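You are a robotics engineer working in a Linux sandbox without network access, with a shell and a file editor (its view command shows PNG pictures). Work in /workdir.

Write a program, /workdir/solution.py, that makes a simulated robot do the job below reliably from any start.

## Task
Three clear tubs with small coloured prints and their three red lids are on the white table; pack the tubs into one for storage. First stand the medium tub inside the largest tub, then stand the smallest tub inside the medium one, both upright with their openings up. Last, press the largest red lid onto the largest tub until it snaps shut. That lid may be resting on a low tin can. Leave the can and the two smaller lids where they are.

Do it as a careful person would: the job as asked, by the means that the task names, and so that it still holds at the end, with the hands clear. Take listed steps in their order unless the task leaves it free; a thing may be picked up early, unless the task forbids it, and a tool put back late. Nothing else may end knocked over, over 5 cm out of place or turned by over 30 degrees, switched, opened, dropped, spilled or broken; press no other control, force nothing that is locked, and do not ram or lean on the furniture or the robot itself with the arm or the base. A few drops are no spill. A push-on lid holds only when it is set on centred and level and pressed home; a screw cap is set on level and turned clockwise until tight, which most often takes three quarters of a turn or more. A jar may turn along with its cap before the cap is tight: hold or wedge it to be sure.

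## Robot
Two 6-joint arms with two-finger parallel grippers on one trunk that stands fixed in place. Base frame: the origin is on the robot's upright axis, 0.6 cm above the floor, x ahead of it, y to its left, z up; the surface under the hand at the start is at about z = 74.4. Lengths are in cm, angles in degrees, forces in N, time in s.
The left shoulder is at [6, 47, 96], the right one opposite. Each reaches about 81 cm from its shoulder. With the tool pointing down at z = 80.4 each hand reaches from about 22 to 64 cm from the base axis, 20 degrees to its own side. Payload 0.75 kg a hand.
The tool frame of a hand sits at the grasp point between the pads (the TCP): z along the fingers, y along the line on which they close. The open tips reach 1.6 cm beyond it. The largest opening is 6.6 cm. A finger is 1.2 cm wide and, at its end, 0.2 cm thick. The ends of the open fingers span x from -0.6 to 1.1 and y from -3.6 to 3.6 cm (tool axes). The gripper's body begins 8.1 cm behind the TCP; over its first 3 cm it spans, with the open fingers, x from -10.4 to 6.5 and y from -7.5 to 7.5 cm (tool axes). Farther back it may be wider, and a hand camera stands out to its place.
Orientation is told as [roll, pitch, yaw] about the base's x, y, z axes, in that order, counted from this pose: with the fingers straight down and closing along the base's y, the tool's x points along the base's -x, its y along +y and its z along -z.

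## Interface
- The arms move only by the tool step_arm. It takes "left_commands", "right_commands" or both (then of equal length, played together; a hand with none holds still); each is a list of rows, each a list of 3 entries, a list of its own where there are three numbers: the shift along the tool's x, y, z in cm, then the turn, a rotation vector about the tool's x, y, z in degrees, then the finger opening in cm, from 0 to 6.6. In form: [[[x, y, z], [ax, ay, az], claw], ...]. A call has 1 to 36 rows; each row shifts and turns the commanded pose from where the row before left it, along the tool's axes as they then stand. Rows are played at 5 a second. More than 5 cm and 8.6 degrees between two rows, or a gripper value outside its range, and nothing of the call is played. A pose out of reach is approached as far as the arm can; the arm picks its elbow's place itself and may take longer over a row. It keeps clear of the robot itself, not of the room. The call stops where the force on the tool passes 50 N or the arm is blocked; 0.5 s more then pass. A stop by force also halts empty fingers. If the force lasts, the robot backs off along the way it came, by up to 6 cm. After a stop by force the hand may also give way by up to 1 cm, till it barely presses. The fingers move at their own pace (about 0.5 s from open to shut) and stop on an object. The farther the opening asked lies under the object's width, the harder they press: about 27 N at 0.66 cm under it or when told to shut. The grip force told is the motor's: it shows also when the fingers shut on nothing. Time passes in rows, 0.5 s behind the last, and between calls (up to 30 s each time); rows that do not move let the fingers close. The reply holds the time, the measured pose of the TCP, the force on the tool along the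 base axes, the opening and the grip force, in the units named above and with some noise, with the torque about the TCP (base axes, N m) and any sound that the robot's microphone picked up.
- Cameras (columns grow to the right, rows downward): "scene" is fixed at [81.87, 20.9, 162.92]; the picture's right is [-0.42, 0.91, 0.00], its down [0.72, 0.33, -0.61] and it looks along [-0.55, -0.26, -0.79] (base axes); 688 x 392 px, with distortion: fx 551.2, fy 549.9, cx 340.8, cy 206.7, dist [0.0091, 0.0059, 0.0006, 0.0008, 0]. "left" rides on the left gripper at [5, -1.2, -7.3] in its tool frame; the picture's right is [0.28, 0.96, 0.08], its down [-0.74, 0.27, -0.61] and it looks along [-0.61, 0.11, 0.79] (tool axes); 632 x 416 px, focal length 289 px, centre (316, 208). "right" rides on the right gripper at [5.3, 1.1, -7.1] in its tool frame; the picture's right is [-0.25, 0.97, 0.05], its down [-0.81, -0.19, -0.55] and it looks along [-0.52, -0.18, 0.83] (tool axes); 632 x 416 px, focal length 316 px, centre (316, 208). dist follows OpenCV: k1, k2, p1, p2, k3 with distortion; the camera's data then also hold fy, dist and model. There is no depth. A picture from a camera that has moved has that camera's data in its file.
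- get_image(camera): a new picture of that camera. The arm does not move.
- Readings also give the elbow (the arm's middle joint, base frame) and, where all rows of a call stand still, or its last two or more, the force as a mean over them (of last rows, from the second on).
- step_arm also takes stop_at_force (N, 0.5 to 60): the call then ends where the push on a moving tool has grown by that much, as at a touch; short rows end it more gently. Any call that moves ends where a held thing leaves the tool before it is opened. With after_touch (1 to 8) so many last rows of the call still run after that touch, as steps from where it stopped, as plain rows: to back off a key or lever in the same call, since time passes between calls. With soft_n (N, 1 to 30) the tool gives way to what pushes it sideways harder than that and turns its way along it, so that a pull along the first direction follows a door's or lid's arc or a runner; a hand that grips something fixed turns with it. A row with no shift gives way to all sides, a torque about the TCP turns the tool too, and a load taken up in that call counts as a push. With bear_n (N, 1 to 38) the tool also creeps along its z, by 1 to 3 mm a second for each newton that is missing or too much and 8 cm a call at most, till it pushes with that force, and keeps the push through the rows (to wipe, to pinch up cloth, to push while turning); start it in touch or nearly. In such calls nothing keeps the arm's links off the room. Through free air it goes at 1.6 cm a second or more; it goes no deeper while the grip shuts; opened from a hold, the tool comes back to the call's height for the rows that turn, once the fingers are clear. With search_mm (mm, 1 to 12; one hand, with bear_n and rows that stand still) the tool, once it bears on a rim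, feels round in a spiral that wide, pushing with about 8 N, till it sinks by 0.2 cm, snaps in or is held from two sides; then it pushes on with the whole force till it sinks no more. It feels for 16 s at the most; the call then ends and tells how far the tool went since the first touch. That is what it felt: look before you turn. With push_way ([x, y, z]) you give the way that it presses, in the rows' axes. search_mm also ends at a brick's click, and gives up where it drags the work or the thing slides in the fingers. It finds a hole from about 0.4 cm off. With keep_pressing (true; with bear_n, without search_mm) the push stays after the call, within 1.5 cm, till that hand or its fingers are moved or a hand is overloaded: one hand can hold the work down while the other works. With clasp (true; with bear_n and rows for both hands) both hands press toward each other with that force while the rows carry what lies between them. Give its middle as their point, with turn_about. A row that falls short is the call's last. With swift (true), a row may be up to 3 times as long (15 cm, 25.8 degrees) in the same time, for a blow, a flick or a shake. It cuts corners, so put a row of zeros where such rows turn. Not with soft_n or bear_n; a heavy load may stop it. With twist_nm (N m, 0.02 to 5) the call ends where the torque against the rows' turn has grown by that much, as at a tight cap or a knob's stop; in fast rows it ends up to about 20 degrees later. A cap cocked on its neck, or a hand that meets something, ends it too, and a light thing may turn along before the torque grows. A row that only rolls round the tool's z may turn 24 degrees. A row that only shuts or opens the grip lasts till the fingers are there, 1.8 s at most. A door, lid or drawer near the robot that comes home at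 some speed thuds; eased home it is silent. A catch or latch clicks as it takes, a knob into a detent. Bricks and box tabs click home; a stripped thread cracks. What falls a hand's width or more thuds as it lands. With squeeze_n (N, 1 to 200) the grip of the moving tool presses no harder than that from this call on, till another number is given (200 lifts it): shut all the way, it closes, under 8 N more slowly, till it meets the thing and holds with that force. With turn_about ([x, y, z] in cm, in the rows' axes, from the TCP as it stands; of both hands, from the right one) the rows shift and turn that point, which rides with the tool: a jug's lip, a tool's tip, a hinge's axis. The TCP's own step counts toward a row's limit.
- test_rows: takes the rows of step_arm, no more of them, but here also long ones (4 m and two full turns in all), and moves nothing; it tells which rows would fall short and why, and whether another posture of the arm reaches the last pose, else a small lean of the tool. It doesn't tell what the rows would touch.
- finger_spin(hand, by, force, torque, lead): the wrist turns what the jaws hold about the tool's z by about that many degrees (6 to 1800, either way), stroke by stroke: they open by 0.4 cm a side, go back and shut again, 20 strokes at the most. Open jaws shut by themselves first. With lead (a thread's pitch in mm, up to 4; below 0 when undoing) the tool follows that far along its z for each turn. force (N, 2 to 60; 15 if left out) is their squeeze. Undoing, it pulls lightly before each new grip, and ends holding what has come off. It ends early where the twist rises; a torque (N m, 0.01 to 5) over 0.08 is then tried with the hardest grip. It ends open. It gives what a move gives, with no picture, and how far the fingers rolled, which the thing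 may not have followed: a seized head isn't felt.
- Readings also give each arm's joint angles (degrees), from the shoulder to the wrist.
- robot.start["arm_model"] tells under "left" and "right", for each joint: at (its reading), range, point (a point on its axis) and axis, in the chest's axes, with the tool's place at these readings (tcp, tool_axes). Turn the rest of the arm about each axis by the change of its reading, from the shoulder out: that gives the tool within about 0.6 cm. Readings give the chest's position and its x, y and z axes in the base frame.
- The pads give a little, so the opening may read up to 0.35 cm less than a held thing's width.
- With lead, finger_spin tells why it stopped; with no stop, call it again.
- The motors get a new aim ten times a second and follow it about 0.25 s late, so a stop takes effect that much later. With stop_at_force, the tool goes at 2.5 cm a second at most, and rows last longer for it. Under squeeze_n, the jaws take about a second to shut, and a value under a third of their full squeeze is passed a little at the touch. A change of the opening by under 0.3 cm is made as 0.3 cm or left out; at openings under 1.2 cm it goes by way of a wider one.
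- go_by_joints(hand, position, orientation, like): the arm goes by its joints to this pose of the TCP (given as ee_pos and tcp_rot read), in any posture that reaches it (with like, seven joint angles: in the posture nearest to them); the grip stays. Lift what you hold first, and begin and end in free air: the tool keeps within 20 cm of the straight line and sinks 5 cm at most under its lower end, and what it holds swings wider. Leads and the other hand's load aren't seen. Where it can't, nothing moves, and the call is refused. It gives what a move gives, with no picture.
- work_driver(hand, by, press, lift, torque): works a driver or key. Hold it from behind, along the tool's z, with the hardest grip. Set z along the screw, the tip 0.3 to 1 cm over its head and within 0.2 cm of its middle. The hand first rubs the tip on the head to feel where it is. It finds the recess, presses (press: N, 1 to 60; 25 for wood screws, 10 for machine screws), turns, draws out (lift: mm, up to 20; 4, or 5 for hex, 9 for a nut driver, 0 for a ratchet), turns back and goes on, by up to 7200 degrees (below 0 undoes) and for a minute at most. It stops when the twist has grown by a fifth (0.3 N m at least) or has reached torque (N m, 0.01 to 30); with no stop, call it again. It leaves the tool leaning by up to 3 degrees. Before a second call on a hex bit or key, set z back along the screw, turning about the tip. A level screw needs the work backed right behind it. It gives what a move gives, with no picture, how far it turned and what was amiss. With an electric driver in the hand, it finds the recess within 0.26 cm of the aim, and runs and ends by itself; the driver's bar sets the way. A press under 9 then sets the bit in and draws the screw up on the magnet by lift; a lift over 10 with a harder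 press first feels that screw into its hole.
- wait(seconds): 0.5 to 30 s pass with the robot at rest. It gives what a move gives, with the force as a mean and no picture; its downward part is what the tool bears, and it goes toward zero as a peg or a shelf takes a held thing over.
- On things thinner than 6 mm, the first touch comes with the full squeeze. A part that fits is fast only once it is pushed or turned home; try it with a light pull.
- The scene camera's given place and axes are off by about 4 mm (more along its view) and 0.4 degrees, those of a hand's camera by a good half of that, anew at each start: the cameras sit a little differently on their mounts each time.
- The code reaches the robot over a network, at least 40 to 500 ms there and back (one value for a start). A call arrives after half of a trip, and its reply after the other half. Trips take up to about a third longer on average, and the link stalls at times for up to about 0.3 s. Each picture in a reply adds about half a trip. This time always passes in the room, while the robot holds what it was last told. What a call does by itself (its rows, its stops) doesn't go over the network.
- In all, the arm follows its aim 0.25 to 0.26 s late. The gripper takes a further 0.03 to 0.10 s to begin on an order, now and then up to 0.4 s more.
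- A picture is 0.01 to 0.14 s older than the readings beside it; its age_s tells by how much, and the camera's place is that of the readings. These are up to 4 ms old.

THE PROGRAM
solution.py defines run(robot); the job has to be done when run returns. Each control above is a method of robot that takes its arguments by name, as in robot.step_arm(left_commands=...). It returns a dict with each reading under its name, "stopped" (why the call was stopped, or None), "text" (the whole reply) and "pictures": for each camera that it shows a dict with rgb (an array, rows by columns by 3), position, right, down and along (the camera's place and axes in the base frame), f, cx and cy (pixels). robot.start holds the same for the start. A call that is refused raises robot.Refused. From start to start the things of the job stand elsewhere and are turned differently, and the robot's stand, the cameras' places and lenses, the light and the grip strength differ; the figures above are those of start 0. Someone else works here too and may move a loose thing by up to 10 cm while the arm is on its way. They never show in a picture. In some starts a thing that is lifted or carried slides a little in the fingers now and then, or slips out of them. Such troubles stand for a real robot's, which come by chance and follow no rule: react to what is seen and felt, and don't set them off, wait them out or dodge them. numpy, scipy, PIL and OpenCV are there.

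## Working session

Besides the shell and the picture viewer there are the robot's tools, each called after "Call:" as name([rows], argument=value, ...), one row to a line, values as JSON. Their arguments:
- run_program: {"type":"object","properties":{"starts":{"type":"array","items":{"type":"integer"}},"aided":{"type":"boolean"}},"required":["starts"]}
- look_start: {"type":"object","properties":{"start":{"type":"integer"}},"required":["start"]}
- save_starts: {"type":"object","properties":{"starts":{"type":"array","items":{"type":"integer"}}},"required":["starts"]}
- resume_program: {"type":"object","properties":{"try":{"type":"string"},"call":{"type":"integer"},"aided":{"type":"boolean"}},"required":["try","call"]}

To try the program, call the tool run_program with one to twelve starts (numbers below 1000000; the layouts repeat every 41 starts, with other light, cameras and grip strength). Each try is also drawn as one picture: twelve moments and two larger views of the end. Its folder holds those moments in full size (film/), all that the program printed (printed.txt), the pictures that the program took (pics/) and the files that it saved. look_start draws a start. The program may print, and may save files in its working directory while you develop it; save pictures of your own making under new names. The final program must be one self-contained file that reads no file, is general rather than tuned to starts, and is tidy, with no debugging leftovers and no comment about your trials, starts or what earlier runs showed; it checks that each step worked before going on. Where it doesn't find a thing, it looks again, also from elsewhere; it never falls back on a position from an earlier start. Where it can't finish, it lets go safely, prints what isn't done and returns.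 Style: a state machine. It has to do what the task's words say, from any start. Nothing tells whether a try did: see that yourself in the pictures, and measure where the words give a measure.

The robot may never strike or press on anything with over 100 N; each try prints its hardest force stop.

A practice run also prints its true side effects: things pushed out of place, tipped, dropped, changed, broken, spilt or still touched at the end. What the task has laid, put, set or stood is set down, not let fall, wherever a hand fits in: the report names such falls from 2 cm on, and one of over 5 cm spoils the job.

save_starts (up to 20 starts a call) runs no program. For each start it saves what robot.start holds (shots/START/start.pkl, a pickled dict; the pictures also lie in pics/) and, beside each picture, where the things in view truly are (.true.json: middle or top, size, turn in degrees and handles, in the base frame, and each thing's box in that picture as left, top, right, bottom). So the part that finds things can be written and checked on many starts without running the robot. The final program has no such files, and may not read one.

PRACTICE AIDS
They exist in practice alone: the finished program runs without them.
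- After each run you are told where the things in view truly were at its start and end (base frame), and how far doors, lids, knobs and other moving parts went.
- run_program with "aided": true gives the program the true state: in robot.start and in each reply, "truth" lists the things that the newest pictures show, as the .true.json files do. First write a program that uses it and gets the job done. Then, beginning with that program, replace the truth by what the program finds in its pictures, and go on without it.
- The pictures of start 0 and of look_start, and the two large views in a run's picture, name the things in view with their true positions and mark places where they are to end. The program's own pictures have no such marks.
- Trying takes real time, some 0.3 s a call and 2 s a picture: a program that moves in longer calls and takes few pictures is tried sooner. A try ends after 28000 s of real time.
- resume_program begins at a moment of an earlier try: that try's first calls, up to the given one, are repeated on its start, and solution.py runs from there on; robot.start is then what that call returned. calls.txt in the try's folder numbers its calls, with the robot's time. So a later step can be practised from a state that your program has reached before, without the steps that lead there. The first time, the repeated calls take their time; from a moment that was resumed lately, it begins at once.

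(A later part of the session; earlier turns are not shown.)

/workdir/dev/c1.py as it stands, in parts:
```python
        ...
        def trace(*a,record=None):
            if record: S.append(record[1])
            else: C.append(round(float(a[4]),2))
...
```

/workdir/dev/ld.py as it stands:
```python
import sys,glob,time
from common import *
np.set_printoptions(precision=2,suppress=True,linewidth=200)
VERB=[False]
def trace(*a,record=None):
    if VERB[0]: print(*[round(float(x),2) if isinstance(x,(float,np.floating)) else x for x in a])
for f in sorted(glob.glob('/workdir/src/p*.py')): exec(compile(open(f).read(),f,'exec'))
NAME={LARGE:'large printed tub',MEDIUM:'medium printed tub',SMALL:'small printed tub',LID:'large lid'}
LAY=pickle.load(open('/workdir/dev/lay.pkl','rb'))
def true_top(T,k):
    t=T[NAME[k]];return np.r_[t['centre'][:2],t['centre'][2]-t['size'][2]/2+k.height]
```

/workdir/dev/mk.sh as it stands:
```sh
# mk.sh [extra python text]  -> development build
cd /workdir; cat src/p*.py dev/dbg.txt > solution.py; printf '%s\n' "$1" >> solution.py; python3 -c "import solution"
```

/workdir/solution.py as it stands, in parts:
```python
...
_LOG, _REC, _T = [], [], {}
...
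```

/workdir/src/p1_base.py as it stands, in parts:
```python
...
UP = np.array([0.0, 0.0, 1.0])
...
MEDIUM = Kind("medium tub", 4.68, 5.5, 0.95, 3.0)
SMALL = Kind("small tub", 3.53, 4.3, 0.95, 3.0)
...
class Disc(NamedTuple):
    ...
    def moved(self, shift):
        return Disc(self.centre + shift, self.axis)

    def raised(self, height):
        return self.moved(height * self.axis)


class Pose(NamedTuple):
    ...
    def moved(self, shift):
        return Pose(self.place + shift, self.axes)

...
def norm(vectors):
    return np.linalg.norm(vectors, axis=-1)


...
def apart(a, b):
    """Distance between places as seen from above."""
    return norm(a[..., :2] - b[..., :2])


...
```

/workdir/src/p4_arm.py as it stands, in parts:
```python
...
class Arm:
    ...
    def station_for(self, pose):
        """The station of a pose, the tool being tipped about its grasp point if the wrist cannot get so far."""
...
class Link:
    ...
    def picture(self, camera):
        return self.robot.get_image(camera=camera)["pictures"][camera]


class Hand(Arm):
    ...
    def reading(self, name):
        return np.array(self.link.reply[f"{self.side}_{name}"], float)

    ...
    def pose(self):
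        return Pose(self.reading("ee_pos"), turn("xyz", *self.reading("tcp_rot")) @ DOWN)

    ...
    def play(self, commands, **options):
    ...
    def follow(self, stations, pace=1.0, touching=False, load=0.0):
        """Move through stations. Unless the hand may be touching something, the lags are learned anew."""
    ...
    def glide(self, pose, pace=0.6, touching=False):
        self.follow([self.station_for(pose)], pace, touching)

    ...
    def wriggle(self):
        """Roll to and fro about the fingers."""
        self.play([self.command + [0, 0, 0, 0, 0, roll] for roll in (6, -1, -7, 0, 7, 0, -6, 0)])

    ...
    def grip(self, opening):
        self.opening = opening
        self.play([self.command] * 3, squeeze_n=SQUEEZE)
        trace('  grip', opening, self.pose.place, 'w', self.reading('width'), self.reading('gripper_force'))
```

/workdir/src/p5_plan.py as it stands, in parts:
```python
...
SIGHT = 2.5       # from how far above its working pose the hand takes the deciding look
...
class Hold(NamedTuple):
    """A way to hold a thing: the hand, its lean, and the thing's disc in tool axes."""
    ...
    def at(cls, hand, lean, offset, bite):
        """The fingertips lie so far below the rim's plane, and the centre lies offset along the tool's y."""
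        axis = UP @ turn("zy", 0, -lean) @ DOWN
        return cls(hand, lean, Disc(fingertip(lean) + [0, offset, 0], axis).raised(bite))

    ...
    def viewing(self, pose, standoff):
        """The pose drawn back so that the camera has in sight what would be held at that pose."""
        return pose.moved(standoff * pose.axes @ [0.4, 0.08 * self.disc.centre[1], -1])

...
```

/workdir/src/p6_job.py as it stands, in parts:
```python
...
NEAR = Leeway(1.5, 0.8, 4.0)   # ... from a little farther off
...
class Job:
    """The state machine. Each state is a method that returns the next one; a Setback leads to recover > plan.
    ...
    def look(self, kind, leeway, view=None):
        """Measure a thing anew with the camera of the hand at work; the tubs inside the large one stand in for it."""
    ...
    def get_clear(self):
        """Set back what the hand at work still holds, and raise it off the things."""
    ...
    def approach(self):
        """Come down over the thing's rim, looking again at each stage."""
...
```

```bash
cd /workdir; f(){ grep -v "cand\|found" | sed 's/ lag .* F / F /; s/  */ /g' | cut -c1-170; }; echo == 4; grep -m1 -B12 "SETBACK" runs/023_start4/trace.txt | f; for s in 6 16; do echo == $s; sed -n '/STATE nest/,/STATE plan/p' runs/023_start$s/trace.txt | f | head -24; done
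```

```text
== 4
 held (([-0.19, -0.43, 0.96]), ([0.47, 7.52, 0.42])) | true [47.5, 56.8] 88.6 tilt 6
 saw large tub [43.52 49.27 81.47] [0.69 5.1 ] | true [43.4, 49.8] 81.2 tilt 0
 SHIFT 0.02
STATE nest 37.6
 TEXT stopped in row 11 (left hand): the held thing left the tool; the commanded pose is now the measured one
SETBACK nest the left arm stopped in row 11 (left hand): the held thing left the tool; the commanded pose is now the measured one
== 6
STATE nest 64.1
 move right [41.81 -6.41 89.29] err [-0.07 -0.01 -0.14] F [-18.4 -20.7 -3.1] w 0.26 j4 53
 view 20
 held (([-0.13, 0.08, 0.66]), ([-0.21, -6.73, 0.4 ])) | true [44.4, -9.6] 88.4 tilt 4
 berth [ 0.3 -0.3 1. ] 0.2
 move right [42.05 -6.6 88.79] err [-0.05 0.09 -0.01] F [6.2 7.6 4.8] w 0.26 j4 55
 move right [41.96 -6.84 84.08] err [-0.14 -0.15 -0.32] F [-3. -3.8 4.8] w 0.26 j4 59
 move right [42.05 -6.71 82.48] err [-0.05 -0.02 -0.12] F [2.7 4.1 5.6] w 0.26 j4 60
 view 21
 held (([-0.02, 0.02, 0.32]), ([ 0.64, -3.71, 0.12])) | true [44.9, -10.1] 82.0 tilt 1
 low [-0.05 -0.02 -0.12] None | true [44.8, -9.8] 81.5 tilt 0
 grip 1.0 [42.06 -6.72 82.48] w 0.9 0.2
 move right [42.13 -6.69 85.6 ] err [0.08 0.02 0.12] F [-0.3 -0.3 -8.9] w 0.9 j4 58
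 view 22
 stays [-0.96 0.45 0.07] follows True | true [44.7, -9.6] 84.7 tilt 4
 move right [41.55 -9.31 92.19] err [0.15 0.03 0.32] F [16.1 18.7 -0.4] w 6.58 j4 62
STATE inspect 78.3
 view 23
 saw large tub [ 44.35 -10.11 81.72] [1.69 0.17] | true [44.7, -9.6] 81.5 tilt 0
 inside medium tub (([ 0.07, -0.07, -0.07]), (0.9424005078439835)) | true [44.7, -9.7] 80.6 tilt 0
STATE plan 78.3
STATE nest 101.7
 move right [ 47.27 -12.27 88.13] err [-0.03 -0.03 -0.25] F [-20.4 -15.9 -2.4] w 0.3 j4 57
 view 33
== 16
STATE nest 73.8
 move right [57.67 -7.65 90.21] err [-0.06 -0.02 -0.18] F [24.9 15.6 -1.7] w 0.26 j4 56
 view 20
 held (([-0.13, 0.02, 0.68]), ([ 0.21, -3.79, 0.02])) | true [62.0, -9.6] 89.4 tilt 1
 berth [ 0.4 -0.2 1.1] 0.18
 move right [58.02 -8.28 90.02] err [ 0.11 -0.03 0.12] F [21.8 14.9 -1.7] w 0.26 j4 56
 move right [57.89 -8.41 85.32] err [-0.02 -0.16 -0.28] F [4.8 2.3 6.3] w 0.26 j4 60
 move right [57.91 -8.38 83.41] err [ 0. -0.13 -0.39] F [0.9 0.2 4.6] w 0.26 j4 60
 view 21
 held (([-0.09, 0.06, 0.72]), ([ 0.02, -5.22, 0.26])) | true [62.2, -10.4] 82.7 tilt 1
 low [ 0. -0.13 -0.39] None | true [62.1, -9.8] 82.4 tilt 0
 grip 1.0 [57.82 -8.34 83.39] w 0.94 0.0
 move right [58.14 -8.24 86.75] err [0.23 0.14 0.34] F [ 5.3 4.4 -7.7] w 0.94 j4 59
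 view 22
 stays None follows False | true [59.9, -12.5] 81.5 tilt 0
 move right [ 57.31 -13.77 90.93] err [ 0.04 -0.08 0.14] F [19. 11.9 -1.8] w 6.6 j4 70
STATE inspect 88.6
 view 23
 saw large tub [ 60.05 -12.03 82.5 ] [ 1.45 -0.19] | true [60.1, -12.0] 82.4 tilt 0
 inside medium tub (([-0.22, -0.45, -0.05]), (0.30270887520392104)) | true [59.9, -12.5] 81.5 tilt 0
STATE plan 88.6
STATE nest 117.6
 move right [ 59.86 -16.22 89.2 ] err [-0.23 -0.06 0.14] F [21.5 15. -0.8] w 0.25 j4 64
 view 33
```

```bash
cd /workdir/dev; python3 c4.py 0.6 4 023_start6:20-23 023_start16:20-23 023_start7:36,42,47,55
```

```text
(no output)
```

View /workdir/dev/t.png

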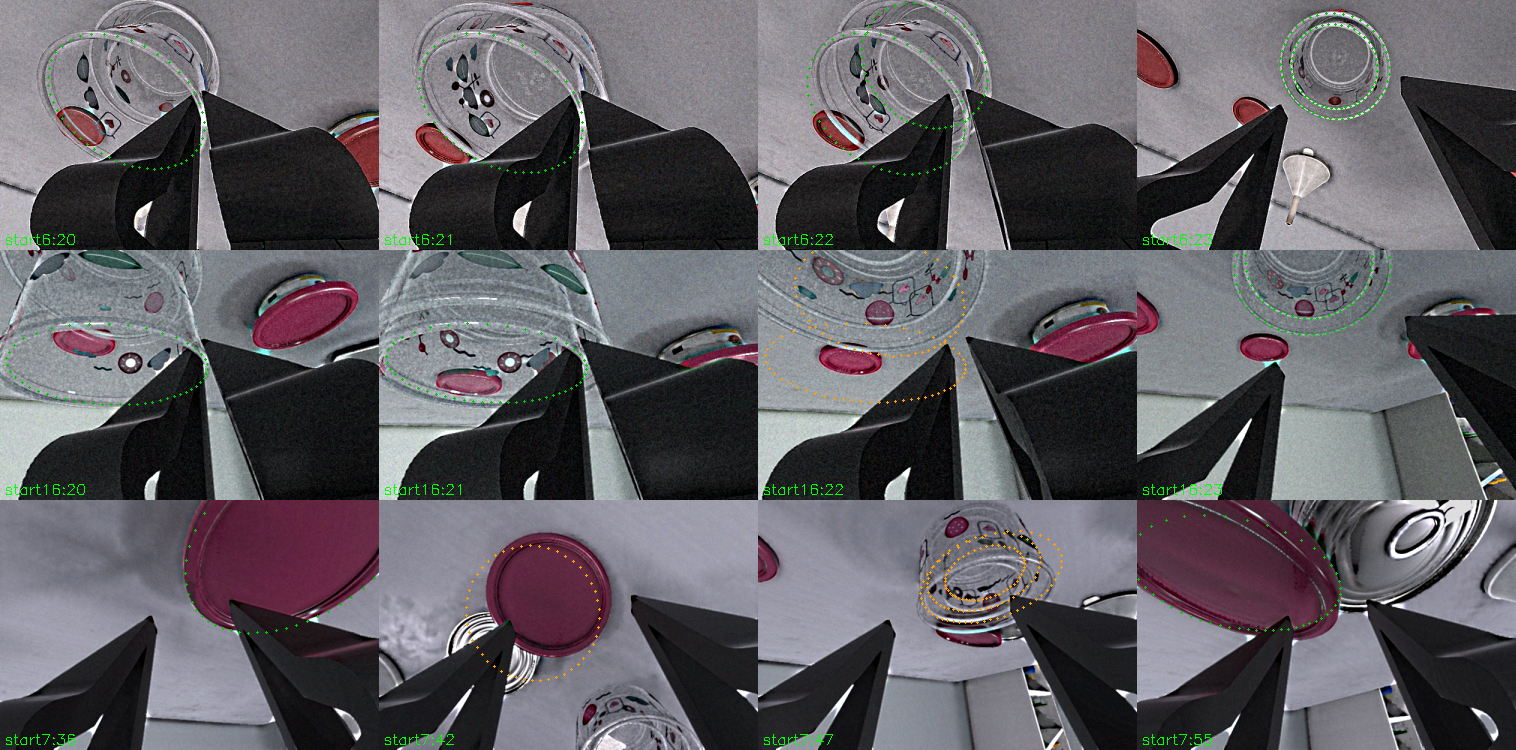

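```bash
cd /workdir; cat > dev/gr.py <<'E'
import sys,glob,re,ast,numpy as np
tr=lambda l:[(np.array(ast.literal_eval(a)),float(b),int(c)) for a,b,c in re.findall(r'true (\[.*?\]) ([\d.]+) tilt (\d+)',l)]
for d in sorted(sum([glob.glob(f'/workdir/runs/{a}*') for a in sys.argv[1:]],[]),key=lambda d:(int(d.split('start')[1]),d)):
    o=[];cur=None
    for l in open(d+'/trace.txt'):
        w=l.split()
        if not w: continue
        if w[0]=='option': lean=w[1][0]+w[3]
        if w[0]=='saw': k='L' if w[2]=='lid' else w[1][0]
        if w[0]=='grip' and w[1]=='0.0': cur=f'{k}:{lean} w{w[-2][1:]} F{float(w[-1]):.0f}';T=[]
        if w[0]=='move' and 0.1<float(w[-3])<.8: W=w[-3]
        if w[0]=='held' and tr(l): T.append(tr(l)[0])
        if 'held thing left' in l and w[0]=='SETBACK' : o.append(cur+' SLIP'+w[1][0])
        if w[0]=='stays' and k!='L' and cur[0]!='L' and T and tr(l):
            t=tr(l)[0];dz=t[1]-T[-1][1];dx=np.linalg.norm(t[0]-T[-1][0])
            o.append(cur+f' t{T[0][2]} {dz:.1f}'+(f' MOVED{dx:.1f}' if dx>1 else '')+(' CLING' if dz>0.5 else ''))
    print(d.split('/')[-1].replace('_start',':'),' | '.join(o))
E
python3 dev/gr.py 019 021 023; awk '$2>50 && $2<80' runs/023_start6/calls.txt | tr '\n' ';'
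```

```text
019:0 m:r18 w.37 F16 t8 -0.6 | s:r10 w.32 F16 t4 -0.3
021:1 m:r-37 w.32 F17 t1 -1.4 | s:r-37 w.37 F17 t2 -9.4 | s:r-37 w.36 F17 t0 -9.3 | s:r-37 w.36 F17 t11 -9.2 | s:r-37 w.37 F17 t1 -9.3 | s:r-37 w.37 F17 t11 -9.1
023:1 m:r-37 w.31 F17 t1 -0.9 | s:r-37 w.37 F18 t3 -0.6
019:2 m:r-37 w.35 F17 t3 -1.5 | s:r-37 w.38 F17 t7 -1.2
021:2 m:r-37 w.32 F17 t3 -1.5 | s:r-37 w.42 F17 t3 -1.4
023:2 m:r-43 w.32 F17 t2 -1.3 | s:r-43 w.35 F17 t3 -1.3
019:3 m:l18 w.3 F17 t7 -1.5 | s:l0 w.19 F17 t1 -0.8
021:4 m:l10 w.3 F15 t7 -1.3 | s:l0 w.32 F15 t4 -0.9
023:4 m:l10 w.35 F16 SLIPn | s:l0 w.37 F16 t6 -0.3
019:5 m:r0 w.31 F17 SLIPg | m:r0 w.31 F17 t4 -1.7 | s:r0 w.24 F20 t2 -0.6
021:5 m:r-10 w.27 F17 t5 -1.2 | s:r-10 w.34 F17 t1 -0.3
023:5 m:r-10 w.27 F17 t3 -0.7 | s:r-10 w.34 F17 t1 -0.3
021:6 m:r0 w.28 F16 t3 -1.8 | s:r0 w.36 F17 t6 -0.5
023:6 m:r0 w.32 F17 t5 2.7 CLING | s:r0 w.36 F18 t6 -0.4
019:7 m:r18 w.32 F16 t3 -1.1 | s:r10 w.32 F16 SLIPg | s:r10 w.32 F16 SLIPg
021:7 m:r18 w.36 F16 SLIPg | m:r0 w.36 F16 SLIPg | m:r0 w.29 F16 SLIPg | m:r0 w.36 F16 t5 -1.4 | s:r0 w.32 F16 t5 -0.4
023:7 m:r18 w.29 F16 t3 -1.5 | s:r0 w.36 F16 t5 -0.5
019:8 m:r10 w.34 F16 t3 -1.5 | s:r10 w.42 F17 t10 -0.1
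021:9 
023:9 m:l-31 w.36 F18 t3 -1.7 | s:l10 w.36 F17 t4 -1.0 | L:l10 w.76 F17 SLIPg
019:10 m:r10 w.38 F18 t8 -1.3 | s:r10 w.25 F16 t3 -1.2
021:11 m:r10 w.38 F18 t9 -1.4 | s:r-18 w.35 F17 t5 -0.4
019:12 m:r10 w.35 F22 t7 -9.0 | m:l25 w.32 F22 t6 -1.3 | s:l-25 w.35 F18 t3 -0.9
021:13 m:r0 w.37 F17 t5 -1.2 | s:r0 w.33 F17 t6 -0.5
023:13 m:r0 w.36 F17 t4 -1.2 | s:r0 w.36 F17 t5 -0.7
021:14 
023:14 m:r18 w.36 F17 t3 -1.2 | s:r18 w.36 F17 t6 -1.9
021:15 m:l-31 w.38 F17 t7 -1.7 | s:l0 w.35 F17 t7 -0.7
021:16 m:r-37 w.31 F17 t1 -1.3 | s:r-37 w.4 F18 t1 -1.4
023:16 m:r31 w.28 F17 t1 -1.2 MOVED3.1 | s:r25 w.25 F19 t1 -1.5
32 51.1 s step_arm;33 51.2 s get_image;34 53.2 s step_arm;35 53.2 s get_image;36 55.1 s step_arm;37 55.2 s get_image;38 57.0 s step_arm;39 59.4 s step_arm;40 61.8 s step_arm;41 61.9 s get_image;42 64.1 s step_arm;43 64.1 s get_image;44 66.9 s step_arm;45 67.0 s get_image;46 68.6 s step_arm;47 70.5 s step_arm;48 72.0 s step_arm;49 72.0 s get_image;50 74.0 s step_arm;51 76.2 s step_arm;52 76.2 s get_image;53 78.3 s step_arm;54 78.3 s get_image;55 78.9 s test_rows;
```

```bash
cd /workdir; cat > dev/x1.txt <<'E'
def MAIN(robot):
    job = Job(robot); rng = np.random.default_rng(int(abs(robot.start["left_ee_pos"][0]) * 1000))
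    st = job.begin
    while st.__name__ != "scout": st = st()
    for kind in (MEDIUM, SMALL):
        job.todo = [kind]
        for n in range(5):
            try:
                st = job.plan
                while st.__name__ not in ("scout", "approach"): st = st()
                job.approach(); break
            except Setback: job.get_clear()
        hand, h0, yaw0 = job.hand, job.transfer.hold, job.transfer.pick_yaw
        def z():
            hand.link.picture(hand.side); t = _T[kind.name.replace(" tub", " printed tub")]; return np.array(t["centre"]), t["tilt"]
        z0 = z()[0][2]
        for n in range(42):
            _REC.clear()
            try:
                var = "ABC"[n % 3]; bite = rng.uniform(0.65, 1.3); lean = np.clip(h0.lean + rng.uniform(-15, 15), -30, 25); yaw = yaw0 + rng.uniform(-15, 15); off = rng.uniform(-.25, .25)
                hold = Hold.at(hand, lean, h0.side * (kind.radius + off), bite)
                hand.opening = 3.0; hand.glide(hold.viewing(hold.pose(job.places[kind].raised(SIGHT), yaw), 1.5))
                d = job.look(kind, NEAR._replace(reach=3.0)); pose = hold.pose(d.raised(SIGHT), yaw).moved(-SIGHT * UP)
                hand.follow([hand.station_for(pose.moved(2 * UP)), hand.station_for(pose)], 0.3, touching=True)
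                if var == "A": hand.grip(0.0)
                else:
                    hand.opening = 1.3; hand.play([hand.command], squeeze_n=200)
                    hand.opening = 0.1 if var == "B" else 0.25; hand.play([hand.command] * 3)
                hand.glide(pose.moved(1.5 * UP), 0.4); w, F = hand.reading("width"), hand.reading("gripper_force")
                c1, t1 = z()
                hand.grip(1.0); c2, t2 = z(); res = ""
                if c2[2] > z0 + 0.3:
                    res = "CLING"; hand.wriggle()
                    if z()[0][2] > z0 + 0.3:
                        res += "+air"; hand.glide(pose.moved(0.3 * UP), 0.2, touching=True); hand.wriggle(); hand.glide(pose.moved(1.5 * UP), 0.3)
                        if z()[0][2] > z0 + 0.3: res += "+table"
                trace("X", kind.name[0], var, bite, lean, off, float(w), float(F), c1[2] - z0, t1, apart(c1, c2), res or "ok")
                if "table" in res: break
            except Setback as e:
                trace("XERR", str(e)); job.get_clear()
                if kind not in job.places: break
        job.get_clear()
E
sh dev/mk.sh "$(cat dev/x1.txt)"
```

```text
(no output)
```

Call:
run_program(starts=[0,3,4,6,8,10,13,15], aided=true)

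```text
start 0: the program ran to its end; ended at 935 s after 750 calls; force stops 0; side effects: oats is still touched; picture: runs/024_start0/film.png
truly, at the start (base frame, cm): medium printed tub middle [53.4, -27.1, 77.1], turned -178.0 degrees; tub large top [52.1, -9.4, 74.6], turned 138.0 degrees; small printed tub middle [35.5, -19.8, 76.5], turned -49.0 degrees; tub medium top [53.4, -27.1, 74.6], turned -178.0 degrees; large printed tub middle [52.1, -9.4, 77.7], turned 138.0 degrees; large lid middle [40.4, 25.3, 78.3], turned -70.0 degrees; small lid middle [67.0, -14.1, 74.8], turned -123.0 degrees; porridge oats box middle [61.4, -49.8, 85.6], turned -40.0 degrees; medium lid middle [69.3, -33.7, 74.8], turned -102.0 degrees
truly, at the end (base frame, cm): medium printed tub middle [35.3, -4.7, 77.1], turned -147.0 degrees; tub large top [52.3, -7.9, 74.6], turned 130.0 degrees; small printed tub middle [49.6, -36.8, 76.5], turned -86.0 degrees; tub medium top [35.3, -4.7, 74.6], turned -147.0 degrees; large printed tub middle [52.3, -7.9, 77.7], turned 130.0 degrees; porridge oats box middle [61.9, -50.3, 85.6], turned -39.0 degrees; medium lid middle [69.3, -33.7, 74.8], turned -102.0 degrees; small lid middle [67.0, -14.1, 74.8], turned -123.0 degrees; large lid middle [40.4, 25.3, 78.3], turned -70.0 degrees; kitchen scale middle [30.5, 69.0, 75.2], turned -85.0 degrees

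start 3: the program ran to its end; ended at 629 s after 514 calls; force stops 0; side effects: none; picture: runs/024_start3/film.png
truly, at the start (base frame, cm): medium printed tub middle [44.9, -3.7, 76.8], turned 106.0 degrees; tub large top [41.2, 16.0, 74.3], turned 72.0 degrees; small printed tub middle [24.6, -9.4, 76.2], turned -6.0 degrees; tub medium top [44.9, -3.7, 74.3], turned 106.0 degrees; large printed tub middle [41.2, 16.0, 77.4], turned 72.0 degrees; large lid middle [39.6, 32.8, 78.0], turned -114.0 degrees; can of tuna middle [39.6, 32.8, 75.9], turned -114.0 degrees; small lid middle [57.5, 3.6, 74.5], turned -140.0 degrees; medium lid middle [60.3, -12.6, 74.5], turned -122.0 degrees
truly, at the end (base frame, cm): medium printed tub middle [35.9, -13.2, 76.8], turned 27.0 degrees; tub large top [41.2, 16.0, 74.3], turned 72.0 degrees; small printed tub middle [25.8, -21.7, 76.2], turned 21.0 degrees; tub medium top [35.9, -13.2, 74.3], turned 27.0 degrees; large printed tub middle [41.2, 16.0, 77.4], turned 72.0 degrees; medium lid middle [60.3, -12.6, 74.5], turned -122.0 degrees; small lid middle [57.5, 3.6, 74.5], turned -140.0 degrees
truly, parts that move: kitchen scale tare button slides from 0 (shut) to 2 (open) mm: -0 at the start, -0 to -0 on the way, -0 at the end

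start 4: the program ran to its end; ended at 828 s after 754 calls; force stops 0; side effects: none; picture: runs/024_start4/film.png
truly, at the start (base frame, cm): medium printed tub middle [60.6, 20.0, 77.3], turned 33.0 degrees; tub large top [43.4, 49.8, 74.8], turned -19.0 degrees; small printed tub middle [43.8, 27.4, 76.7], turned 75.0 degrees; tub medium top [60.6, 20.0, 74.8], turned 33.0 degrees; large printed tub middle [43.4, 49.8, 77.9], turned -19.0 degrees; large lid middle [24.3, 42.8, 78.5], turned -43.0 degrees; can of tuna middle [24.3, 42.8, 76.4], turned -43.0 degrees; porridge oats box middle [41.9, 76.4, 85.8], turned -144.0 degrees; small lid middle [67.2, 50.1, 75.0], turned -39.0 degrees
truly, at the end (base frame, cm): medium printed tub middle [38.1, 6.0, 77.3], turned -46.0 degrees; tub large top [43.4, 49.8, 74.8], turned -19.0 degrees; small printed tub middle [31.0, 14.5, 76.7], turned 140.0 degrees; tub medium top [38.1, 6.0, 74.8], turned -46.0 degrees; large printed tub middle [43.4, 49.8, 77.9], turned -19.0 degrees; large lid middle [24.3, 42.8, 78.5], turned -43.0 degrees; can of tuna middle [24.3, 42.8, 76.4], turned -43.0 degrees

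start 6: the program ran to its end; ended at 910 s after 784 calls; force stops 0; side effects: tub large was pushed out of place; picture: runs/024_start6/film.png
truly, at the start (base frame, cm): medium printed tub middle [45.4, -33.8, 77.6], turned 16.0 degrees; tub large top [44.8, -9.8, 75.1], turned 176.0 degrees; small printed tub middle [24.0, -13.3, 77.0], turned 110.0 degrees; tub medium top [45.4, -33.8, 75.1], turned 16.0 degrees; large printed tub middle [44.8, -9.8, 78.2], turned 176.0 degrees; large lid middle [42.7, 18.4, 78.8], turned -101.0 degrees; can of tuna middle [42.7, 18.4, 76.7], turned -101.0 degrees; kitchen roll middle [56.2, -55.6, 86.3], turned -53.0 degrees; porridge oats box middle [41.8, -61.7, 85.8], turned -109.0 degrees; medium lid middle [61.1, -38.3, 75.3], turned -46.0 degrees; small lid middle [62.4, -18.8, 75.3], turned -131.0 degrees; funnel middle [71.1, -4.5, 81.1], turned -163.0 degrees
truly, at the end (base frame, cm): medium printed tub middle [40.9, -4.4, 77.6], turned -37.0 degrees; tub large top [49.8, 1.9, 75.1], turned 128.0 degrees; small printed tub middle [34.2, -26.9, 77.0], turned -99.0 degrees; tub medium top [40.9, -4.4, 75.1], turned -37.0 degrees; large printed tub middle [49.8, 1.9, 78.2], turned 128.0 degrees; medium lid middle [61.1, -38.3, 75.3], turned -46.0 degrees; small lid middle [62.4, -18.8, 75.3], turned -131.0 degrees; kitchen scale tare button middle [32.8, 57.0, 76.7], slid to -0.0 (shut 0.0, open 0.2); kitchen roll middle [56.2, -55.6, 86.3], turned -53.0 degrees; porridge oats box middle [41.8, -61.7, 85.8], turned -109.0 degrees; kitchen scale middle [42.5, 60.3, 75.7], turned -104.0 degrees; funnel middle [71.1, -4.5, 81.1], turned -163.0 degrees; large lid middle [42.7, 18.4, 78.8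], turned -101.0 degrees; can of tuna middle [42.7, 18.4, 76.7], turned -101.0 degrees
truly, parts that move: kitchen scale tare button slides from 0 (shut) to 2 (open) mm: -0 at the start, -0 to -0 on the way, -0 at the end

start 8: the program ran to its end; ended at 1075 s after 730 calls; force stops 0; side effects: none; picture: runs/024_start8/film.png
truly, at the start (base frame, cm): medium printed tub middle [34.6, -11.1, 78.6], turned -108.0 degrees; tub large top [34.6, 4.7, 76.1], turned -83.0 degrees; small printed tub middle [21.8, -11.8, 78.0], turned 96.0 degrees; tub medium top [34.6, -11.1, 76.1], turned -108.0 degrees; large printed tub middle [34.6, 4.7, 79.2], turned -83.0 degrees; washing-up liquid pump middle [56.5, -41.6, 93.7], slid to -0.0 (shut 0.0, open 1.3); porridge oats box middle [47.1, -57.0, 85.8], turned -71.0 degrees; large lid middle [47.9, 29.6, 79.7], turned -130.0 degrees; washing-up liquid middle [57.3, -40.7, 83.1], turned -43.0 degrees; can of tuna middle [47.9, 29.6, 77.7], turned -130.0 degrees; small lid middle [52.0, -0.9, 76.2], turned -142.0 degrees; medium lid middle [54.7, -20.5, 76.2], turned -130.0 degrees
truly, at the end (base frame, cm): medium printed tub middle [24.5, -5.3, 78.6], turned -21.0 degrees; tub large top [34.6, 4.7, 76.1], turned -83.0 degrees; small printed tub middle [32.1, -23.9, 78.0], turned 133.0 degrees; large printed tub middle [34.6, 4.7, 79.2], turned -83.0 degrees; medium lid middle [54.7, -20.5, 76.2], turned -130.0 degrees; washing-up liquid middle [57.3, -40.7, 83.1], turned -43.0 degrees; washing-up liquid pump middle [56.5, -41.6, 93.7], slid to -0.0 (shut 0.0, open 1.3); porridge oats box middle [47.1, -57.0, 85.8], turned -71.0 degrees; small lid middle [52.0, -0.9, 76.2], turned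 -142.0 degrees; kitchen scale tare button middle [25.8, 63.6, 77.7], slid to -0.0 (shut 0.0, open 0.2); large lid middle [47.9, 29.6, 79.7], turned -130.0 degrees; kitchen scale middle [34.4, 69.1, 76.7], turned -90.0 degrees; can of tuna middle [47.9, 29.6, 77.7], turned -130.0 degrees
truly, parts that move: washing-up liquid pump slides from 0 (shut) to 13 (open) mm: -0 at the start, -0 to -0 on the way, -0 at the end; kitchen scale tare button slides from 0 (shut) to 2 (open) mm: -0 at the start, -0 to -0 on the way, -0 at the end

start 10: the program ran to its end; ended at 1137 s after 751 calls; force stops 4, the hardest at 50 N; side effects: none; picture: runs/024_start10/film.png
truly, at the start (base frame, cm): medium printed tub middle [47.4, -16.1, 77.4], turned 112.0 degrees; tub large top [44.8, -2.1, 74.9], turned -22.0 degrees; small printed tub middle [24.3, 10.6, 76.8], turned -106.0 degrees; tub medium top [47.4, -16.1, 74.9], turned 112.0 degrees; large printed tub middle [44.8, -2.1, 78.0], turned -22.0 degrees; large lid middle [40.1, 18.7, 78.6], turned -88.0 degrees; can of tuna middle [40.1, 18.7, 76.5], turned -88.0 degrees; medium lid middle [61.6, -15.4, 75.1], turned -72.0 degrees; small lid middle [63.2, 2.6, 75.1], turned -37.0 degrees; porridge oats box middle [62.1, -35.4, 85.0], turned 36.0 degrees; kitchen roll middle [73.7, -5.4, 86.1], turned -32.0 degrees
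truly, at the end (base frame, cm): medium printed tub middle [32.1, -13.7, 77.4], turned 139.0 degrees; tub large top [47.0, -0.2, 74.9], turned -19.0 degrees; small printed tub middle [37.3, -5.7, 76.8], turned -12.0 degrees; tub medium top [32.1, -13.7, 74.9], turned 139.0 degrees; large printed tub middle [47.0, -0.2, 78.0], turned -19.0 degrees; medium lid middle [61.6, -15.4, 75.1], turned -72.0 degrees; large lid middle [40.1, 18.7, 78.6], turned -88.0 degrees; small lid middle [63.2, 2.6, 75.1], turned -37.0 degrees; kitchen roll middle [73.7, -5.4, 86.1], turned -32.0 degrees; porridge oats box middle [62.1, -35.4, 85.0], turned 36.0 degrees
truly, parts that move: kitchen scale tare button slides from 0 (shut) to 2 (open) mm: -0 at the start, -0 to -0 on the way, -0 at the end

start 13: the program ran to its end; ended at 980 s after 767 calls; force stops 0; side effects: none; picture: runs/024_start13/film.png
truly, at the start (base frame, cm): medium printed tub middle [51.4, -27.2, 77.6], turned -34.0 degrees; tub large top [43.8, -8.7, 75.1], turned -109.0 degrees; small printed tub middle [30.1, -23.9, 77.0], turned -104.0 degrees; tub medium top [51.4, -27.2, 75.1], turned -34.0 degrees; large printed tub middle [43.8, -8.7, 78.2], turned -109.0 degrees; porridge oats box middle [52.1, -51.6, 85.0], turned -18.0 degrees; large lid middle [38.5, 28.2, 78.8], turned -91.0 degrees; washing-up liquid pump middle [65.3, -48.6, 92.7], slid to -0.0 (shut 0.0, open 1.3); can of tuna middle [38.5, 28.2, 76.7], turned -91.0 degrees; washing-up liquid middle [66.1, -47.7, 82.2], turned -42.0 degrees; medium lid middle [67.6, -31.6, 75.3], turned -143.0 degrees; small lid middle [64.2, -13.5, 75.3], turned -108.0 degrees
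truly, at the end (base frame, cm): medium printed tub middle [36.4, -9.8, 77.6], turned -180.0 degrees; tub large top [46.9, -5.4, 75.1], turned -117.0 degrees; small printed tub middle [41.5, -17.3, 77.0], turned 34.0 degrees; tub medium top [36.4, -9.8, 75.1], turned -180.0 degrees; large printed tub middle [46.9, -5.4, 78.2], turned -117.0 degrees; small lid middle [64.2, -13.5, 75.3], turned -108.0 degrees; medium lid middle [67.6, -31.6, 75.3], turned -143.0 degrees; funnel middle [78.0, -16.1, 81.1], turned -69.0 degrees; large lid middle [38.5, 28.2, 78.8], turned -91.0 degrees; kitchen scale tare button middle [22.2, 65.2, 76.7], slid to -0.0 (shut 0.0, open 0.2); can of tuna middle [38.5, 28.2, 76.7], turned -91.0 degrees; porridge oats box middle [52.1, -51.6, 85.0], turned -18.0 degrees; washing-up liquid middle [66.1, -47.7, 82.2], turned -42.0 degrees; kitchen scale middle [30.4, 71.4, 75.7], turned -86.0 degrees; washing-up liquid pump middle [65.3, -48.6, 92.7], slid to -0.0 (shut 0.0, open 1.3)
truly, parts that move: washing-up liquid pump slides from 0 (shut) to 13 (open) mm: -0 at the start, -0 to -0 on the way, -0 at the end; kitchen scale tare button slides from 0 (shut) to 2 (open) mm: -0 at the start, -0 to -0 on the way, -0 at the end

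start 15: the program ran to its end; ended at 724 s after 614 calls; force stops 0; side effects: none; picture: runs/024_start15/film.png
truly, at the start (base frame, cm): medium printed tub middle [45.0, -8.8, 77.6], turned -51.0 degrees; tub large top [48.4, 9.1, 75.1], turned 77.0 degrees; small printed tub middle [22.9, 9.2, 77.0], turned -104.0 degrees; tub medium top [45.0, -8.8, 75.1], turned -51.0 degrees; large printed tub middle [48.4, 9.1, 78.2], turned 77.0 degrees; large lid middle [38.2, 31.9, 78.8], turned -119.0 degrees; can of tuna middle [38.2, 31.9, 76.7], turned -119.0 degrees; kitchen roll middle [65.8, 30.8, 86.3], turned -89.0 degrees
truly, at the end (base frame, cm): medium printed tub middle [47.7, -8.3, 77.6], turned -38.0 degrees; tub large top [51.7, 14.2, 75.1], turned 68.0 degrees; small printed tub middle [39.7, 14.4, 77.0], turned -135.0 degrees; tub medium top [47.7, -8.3, 75.1], turned -38.0 degrees; large printed tub middle [51.7, 14.2, 78.2], turned 68.0 degrees; large lid middle [38.2, 31.9, 78.8], turned -119.0 degrees; can of tuna middle [38.2, 31.9, 76.7], turned -119.0 degrees; small lid middle [60.5, 8.2, 75.3], turned -118.0 degrees; kitchen roll middle [65.8, 30.8, 86.3], turned -89.0 degrees; medium lid middle [63.5, -9.9, 75.3], turned -76.0 degrees; porridge oats box middle [76.3, 2.4, 84.9], turned -101.0 degrees
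```

```bash
cd /workdir; cat > dev/x1.py <<'E'
import glob,sys,numpy as np
R=[(f.split('start')[1].split('/')[0],l.split()) for f in glob.glob(f'/workdir/runs/{sys.argv[1]}*/trace.txt') for l in open(f) if l.startswith('X')]
for s,w in R:
    if w[0]=='XERR' or w[-1]!='ok' or float(w[-2])>1: print(s,*w[1:14])
for v in sorted({w[2] for s,w in R if w[0]=='X'}):
    A=np.array([w[6:10] for s,w in R if w[0]=='X' and w[2]==v],float);print(v,len(A),np.percentile(A,[2,50,98],axis=0).T.round(2).tolist())
E
python3 dev/x1.py 024
```

```text
10 the right arm stopped in row 3 (right hand): the held thing left
10 s C 0.79 25.0 0.06 0.34 4.8 1.5 1 1.56 ok
10 s A 0.74 9.15 -0.22 0.34 15.7 1.4 4 1.22 ok
10 the left arm stopped in row 3 (left hand): the held thing left
10 s A 0.95 25.0 -0.18 0.32 16.5 1.9 2 1.5 ok
10 s A 0.73 7.47 0.23 0.3 16.9 2.1 2 1.22 ok
10 the left arm stopped in row 8 (left hand): the force on the
10 the left arm stopped in row 3 (left hand): the force on the
10 the left arm stopped in row 1 (left hand): the force on the
10 the left arm stopped in row 2 (left hand): the force on the
4 m C 0.75 -3.26 0.09 0.3 2.7 2.3 6 1.8 ok
4 m C 0.96 3.75 -0.15 0.39 3.2 1.6 7 1.08 ok
4 m C 1.16 -3.38 -0.0 0.3 2.3 1.9 6 1.21 ok
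4 the left arm stopped in row 3 (left hand): the held thing left
4 the left arm stopped in row 3 (left hand): the held thing left
4 s B 0.79 -13.22 0.1 0.3 24.5 1.6 6 1.3 ok
4 s C 0.81 -11.41 -0.16 0.35 2.6 1.3 7 1.28 ok
4 s C 0.82 -1.41 0.12 0.39 4.1 1.4 4 1.2 ok
4 the left arm stopped in row 3 (left hand): the held thing left
8 m B 0.92 22.14 0.1 0.29 26.7 1.4 1 1.58 ok
8 the right arm stopped in row 3 (right hand): the held thing left
8 the right arm stopped in row 3 (right hand): the held thing left
8 the right arm fell short of its way
8 the right arm fell short of its way
8 the right arm fell short of its way
8 the right arm fell short of its way
8 the right arm fell short of its way
8 the right arm fell short of its way
8 the right arm fell short of its way
8 the right arm fell short of its way
8 the right arm fell short of its way
8 the right arm fell short of its way
8 the right arm fell short of its way
8 the right arm fell short of its way
8 s C 1.07 15.88 -0.18 0.38 5.9 1.5 6 1.13 ok
8 s B 0.74 6.9 0.2 0.27 26.9 1.3 5 1.21 ok
15 m B 0.84 -24.38 -0.21 0.17 33.0 2.2 6 2.75 ok
15 m C 1.0 -30.0 -0.22 0.32 7.7 2.0 8 1.3 ok
15 a pose is beyond the left arm
15 a pose is beyond the left arm
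15 m B 1.17 -19.74 0.12 0.28 32.8 3.5 3 2.13 ok
15 a pose is out of reach
15 m A 0.88 -30.0 -0.19 0.32 17.1 1.3 1 1.08 ok
15 m B 0.72 -30.0 0.04 0.24 33.1 1.2 1 3.45 ok
15 a pose is beyond the left arm
15 a pose is beyond the left arm
15 a pose is beyond the left arm
15 a pose is beyond the left arm
15 a pose is beyond the left arm
15 the medium tub is not seen where it was
15 s B 1.26 -14.2 -0.13 0.24 32.7 1.7 7 2.3 ok
15 the left arm stopped in row 3 (left hand): the held thing left
15 s B 0.66 10.01 -0.1 0.24 33.0 1.8 4 1.92 ok
15 the left arm stopped in row 3 (left hand): the held thing left
15 the left arm stopped in row 3 (left hand): the held thing left
15 s A 1.29 -1.19 0.19 0.17 16.4 1.9 0 1.14 ok
15 the left arm stopped in row 3 (left hand): the held thing left
15 s A 0.92 1.55 -0.17 0.28 16.0 2.0 5 2.57 ok
3 m A 0.84 8.35 -0.21 0.19 15.9 2.0 5 1.4 ok
3 the left arm stopped in row 3 (left hand): the held thing left
3 the left arm stopped in row 3 (left hand): the held thing left
3 m B 0.89 7.29 -0.22 0.16 33.1 2.1 3 1.26 ok
3 the left arm stopped in row 3 (left hand): the held thing left
3 s C 0.95 -0.52 -0.02 0.3 1.9 3.9 2 1.02 ok
3 s A 1.01 17.86 0.0 0.27 16.4 2.7 2 1.2 ok
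3 a pose is out of reach
3 a pose is out of reach
3 a pose is out of reach
3 a pose is out of reach
3 a pose is out of reach
3 a pose is out of reach
3 a pose is out of reach
3 s C 0.74 15.12 -0.1 0.22 33.2 3.6 6 2.93 ok
3 a pose is out of reach
3 a pose is out of reach
3 a pose is out of reach
3 a pose is out of reach
3 a pose is out of reach
3 a pose is out of reach
3 a pose is out of reach
3 a pose is out of reach
3 a pose is out of reach
3 a pose is out of reach
3 a pose is out of reach
3 a pose is out of reach
3 a pose is out of reach
3 a pose is out of reach
3 a pose is out of reach
3 a pose is out of reach
3 a pose is out of reach
3 a pose is out of reach
3 a pose is out of reach
3 a pose is out of reach
3 a pose is out of reach
3 a pose is out of reach
3 a pose is out of reach
3 a pose is out of reach
6 m B 1.26 9.1 0.1 0.18 32.5 1.1 4 0.76 CLING+air
6 the right arm stopped in row 3 (right hand): the held thing left
6 the right arm stopped in row 2 (right hand): the held thing left
6 m A 1.0 3.97 0.02 0.24 16.1 1.2 5 0.4 CLING
6 the right arm stopped in row 3 (right hand): the held thing left
6 m A 0.68 -8.38 -0.06 0.28 15.4 1.7 7 1.7 ok
6 the right arm stopped in row 3 (right hand): the held thing left
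6 s C 0.78 14.08 0.17 0.4 6.0 1.5 2 1.13 ok
6 s B 1.16 -14.26 -0.25 0.3 33.5 1.6 2 1.91 ok
6 s C 0.84 -2.71 -0.05 0.36 4.1 1.5 1 1.56 CLING+air
6 s A 1.03 12.92 -0.05 0.28 15.8 1.4 6 2.28 ok
6 s A 1.04 -11.49 0.15 0.28 16.7 1.6 8 1.93 ok
6 the right arm stopped in row 3 (right hand): the held thing left
6 s B 0.99 -14.89 0.02 0.28 33.5 1.6 3 0.22 CLING+air
6 s C 1.21 -11.51 -0.04 0.28 2.8 1.5 4 0.36 CLING
0 m A 0.85 8.82 0.23 0.31 15.2 1.3 4 1.08 ok
0 the right arm stopped in row 3 (right hand): the held thing left
0 the right arm stopped in row 3 (right hand): the held thing left
0 the right arm stopped in row 3 (right hand): the held thing left
0 a pose is beyond the right arm
0 s C 1.0 -3.38 0.12 0.38 3.7 1.7 6 2.05 ok
0 s B 0.77 21.28 -0.02 0.29 27.6 1.5 1 1.02 ok
13 the right arm stopped in row 3 (right hand): the held thing left
13 s A 1.12 -6.56 -0.19 0.33 16.4 1.4 4 1.03 ok
13 s C 0.65 -1.79 0.06 0.38 5.3 1.4 6 1.12 ok
13 s C 0.85 3.85 0.18 0.41 6.8 0.7 15 0.1 CLING
13 s A 0.71 -3.55 0.08 0.32 16.3 1.6 7 1.2 ok
13 the right arm stopped in row 3 (right hand): the held thing left
13 s A 0.78 -1.71 0.16 0.3 16.5 1.6 3 1.12 ok
13 s B 0.8 -12.48 -0.11 0.32 32.8 1.6 2 1.35 ok
13 s C 0.91 12.78 0.25 0.37 4.4 1.5 3 1.12 ok
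13 the right arm stopped in row 3 (right hand): the held thing left
13 s C 1.0 -5.15 -0.09 0.38 6.8 1.5 7 1.22 ok
13 the right arm stopped in row 3 (right hand): the held thing left
13 s C 0.82 -9.5 0.23 0.36 3.3 1.7 4 1.13 ok
A 202 [[0.16, 0.29, 0.35], [13.3, 15.8, 17.4], [0.9, 1.4, 2.3], [0.0, 5.0, 9.0]]
B 201 [[0.16, 0.27, 0.32], [19.6, 27.4, 33.5], [0.9, 1.4, 2.1], [1.0, 5.0, 9.0]]
C 177 [[0.21, 0.35, 0.4], [1.01, 4.4, 30.05], [0.75, 1.3, 2.14], [0.0, 5.0, 11.48]]
```

```bash
cd /workdir; rm -rf runs/024*/pics runs/024*/film; awk '$2>78 && $2<90' runs/023_start16/calls.txt | tr '\n' ';'; sh dev/mk.sh '
def MAIN(robot):
    hand = mini(robot, "right"); hand.anchored = False; low = hand.pose
    def show(tag):
        hand.view(); print(tag, hand.pose.place - low.place, hand.reading("width"), TRUE(MEDIUM), TRUE(LARGE))
    show("start"); hand.grip(1.0); show("open")
    for h in (0.6, 1.2, 2, 3, 5, 7, 9):
        hand.glide(low.moved(h * UP), 0.2); show(h)
'
```

```text
47 78.3 s step_arm;48 80.4 s step_arm;49 82.0 s step_arm;50 82.1 s get_image;51 84.2 s step_arm;52 86.4 s step_arm;53 86.5 s get_image;54 88.6 s step_arm;55 88.7 s get_image;56 89.2 s test_rows;
```

Call:
resume_program(try="023_start6", call=49, aided=true)

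```text
start 6: the program ran to its end; ended at 85 s after 17 calls; force stops 0; side effects: tub medium was dropped, not set down; medium printed tub was let fall 8 cm into its place; picture: runs/025_start6/film.png
truly, at the start (base frame, cm): medium printed tub middle [45.4, -33.8, 77.6], turned 16.0 degrees; tub large top [44.8, -9.8, 75.1], turned 176.0 degrees; small printed tub middle [24.0, -13.3, 77.0], turned 110.0 degrees; tub medium top [45.4, -33.8, 75.1], turned 16.0 degrees; large printed tub middle [44.8, -9.8, 78.2], turned 176.0 degrees; large lid middle [42.7, 18.4, 78.8], turned -101.0 degrees; can of tuna middle [42.7, 18.4, 76.7], turned -101.0 degrees; kitchen roll middle [56.2, -55.6, 86.3], turned -53.0 degrees; porridge oats box middle [41.8, -61.7, 85.8], turned -109.0 degrees; medium lid middle [61.1, -38.3, 75.3], turned -46.0 degrees; small lid middle [62.4, -18.8, 75.3], turned -131.0 degrees; funnel middle [71.1, -4.5, 81.1], turned -163.0 degrees
truly, at the end (base frame, cm): medium printed tub middle [44.4, -9.3, 77.9], turned 36.0 degrees; tub large top [44.7, -9.7, 75.1], turned 176.0 degrees; small printed tub middle [24.0, -13.3, 77.0], turned 110.0 degrees; tub medium top [44.4, -9.3, 75.4], turned 36.0 degrees; large printed tub middle [44.7, -9.7, 78.2], turned 176.0 degrees; large lid middle [42.7, 18.4, 78.8], turned -101.0 degrees; small lid middle [62.4, -18.8, 75.3], turned -131.0 degrees; can of tuna middle [42.7, 18.4, 76.7], turned -101.0 degrees; funnel middle [71.1, -4.5, 81.1], turned -163.0 degrees; kitchen scale tare button middle [32.8, 57.0, 76.7], slid to -0.0 (shut 0.0, open 0.2); kitchen scale middle [42.5, 60.3, 75.7], turned -104.0 degrees; medium lid middle [61.1, -38.3, 75.3], turned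 -46.0 degrees
truly, parts that move: kitchen scale tare button slides from 0 (shut) to 2 (open) mm: -0 at the start, -0 to -0 on the way, -0 at the end
start [0. 0. 0.] 0.26 | true [44.9, -10.1] 82.0 tilt 1 | true [44.8, -9.8] 81.5 tilt 0
open [ 0.01 -0.01  0.  ] 0.9 | true [44.6, -9.7] 81.5 tilt 4 | true [44.7, -9.7] 81.5 tilt 0
0.6 [ 0.08 -0.06  0.48] 0.9 | true [44.7, -9.7] 82.0 tilt 4 | true [44.7, -9.7] 81.5 tilt 0
1.2 [ 0.1  -0.05  1.12] 0.9 | true [44.7, -9.7] 82.6 tilt 4 | true [44.7, -9.7] 81.5 tilt 0
2 [ 0.12 -0.03  1.92] 0.9 | true [44.7, -9.6] 83.4 tilt 4 | true [44.7, -9.7] 81.5 tilt 0
3 [ 0.12 -0.04  2.91] 0.9 | true [44.7, -9.7] 84.4 tilt 4 | true [44.7, -9.7] 81.5 tilt 0
5 [ 0.15 -0.09  4.94] 0.9 | true [44.8, -9.7] 86.5 tilt 4 | true [44.7, -9.7] 81.5 tilt 0
7 [ 0.18 -0.07  6.94] 0.9 | true [44.8, -9.7] 88.5 tilt 4 | true [44.7, -9.7] 81.5 tilt 0
9 [ 0.15 -0.13  8.93] 0.9 | true [44.4, -9.3] 80.6 tilt 0 | true [44.7, -9.7] 81.5 tilt 0
```

Call:
resume_program(try="023_start16", call=49, aided=true)

```text
start 16: the program ran to its end; ended at 95 s after 17 calls; force stops 0; side effects: none; picture: runs/026_start16/film.png
truly, at the start (base frame, cm): medium printed tub middle [66.3, -26.3, 78.5], turned -31.0 degrees; tub large top [62.1, -9.7, 76.0], turned 31.0 degrees; small printed tub middle [43.8, -5.6, 77.9], turned -74.0 degrees; tub medium top [66.3, -26.3, 76.0], turned -31.0 degrees; large printed tub middle [62.1, -9.7, 79.1], turned 31.0 degrees; large lid middle [56.1, 12.0, 79.7], turned -103.0 degrees; can of tuna middle [56.1, 12.0, 77.6], turned -103.0 degrees
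truly, at the end (base frame, cm): medium printed tub middle [59.8, -12.4, 78.8], turned -67.0 degrees; tub large top [60.1, -12.0, 76.0], turned -2.0 degrees; small printed tub middle [43.8, -5.6, 77.9], turned -74.0 degrees; tub medium top [59.8, -12.4, 76.3], turned -67.0 degrees; large printed tub middle [60.1, -12.0, 79.1], turned -2.0 degrees; large lid middle [56.1, 12.0, 79.7], turned -103.0 degrees; can of tuna middle [56.1, 12.0, 77.6], turned -103.0 degrees; small lid middle [78.9, -6.7, 76.2], turned -76.0 degrees; kitchen scale tare button middle [37.8, 49.5, 77.6], slid to -0.0 (shut 0.0, open 0.2); medium lid middle [80.5, -25.7, 76.2], turned -41.0 degrees; kitchen scale middle [47.7, 51.6, 76.6], turned -111.0 degrees
truly, parts that move: kitchen scale tare button slides from 0 (shut) to 2 (open) mm: -0 at the start, -0 to -0 on the way, -0 at the end
start [0. 0. 0.] 0.26 | true [62.2, -10.4] 82.7 tilt 1 | true [62.1, -9.8] 82.4 tilt 0
open [-0.11  0.05  0.01] 0.92 | true [59.8, -12.4] 81.5 tilt 0 | true [60.1, -12.0] 82.4 tilt 0
0.6 [0.08 0.1  1.13] 0.94 | true [59.8, -12.4] 81.5 tilt 0 | true [60.1, -12.0] 82.4 tilt 0
1.2 [0.   0.   1.07] 0.94 | true [59.8, -12.4] 81.5 tilt 0 | true [60.1, -12.0] 82.4 tilt 0
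2 [0.   0.   2.54] 0.94 | true [59.8, -12.4] 81.5 tilt 0 | true [60.1, -12.0] 82.4 tilt 0
3 [0.01 0.07 2.86] 0.94 | true [59.8, -12.4] 81.5 tilt 0 | true [60.1, -12.0] 82.4 tilt 0
5 [0.06 0.   5.36] 0.94 | true [59.8, -12.4] 81.5 tilt 0 | true [60.1, -12.0] 82.4 tilt 0
7 [-0.01 -0.02  7.41] 0.94 | true [59.8, -12.4] 81.5 tilt 0 | true [60.1, -12.0] 82.4 tilt 0
9 [-0.06 -0.16  8.41] 0.94 | true [59.8, -12.4] 81.5 tilt 0 | true [60.1, -12.0] 82.4 tilt 0
```

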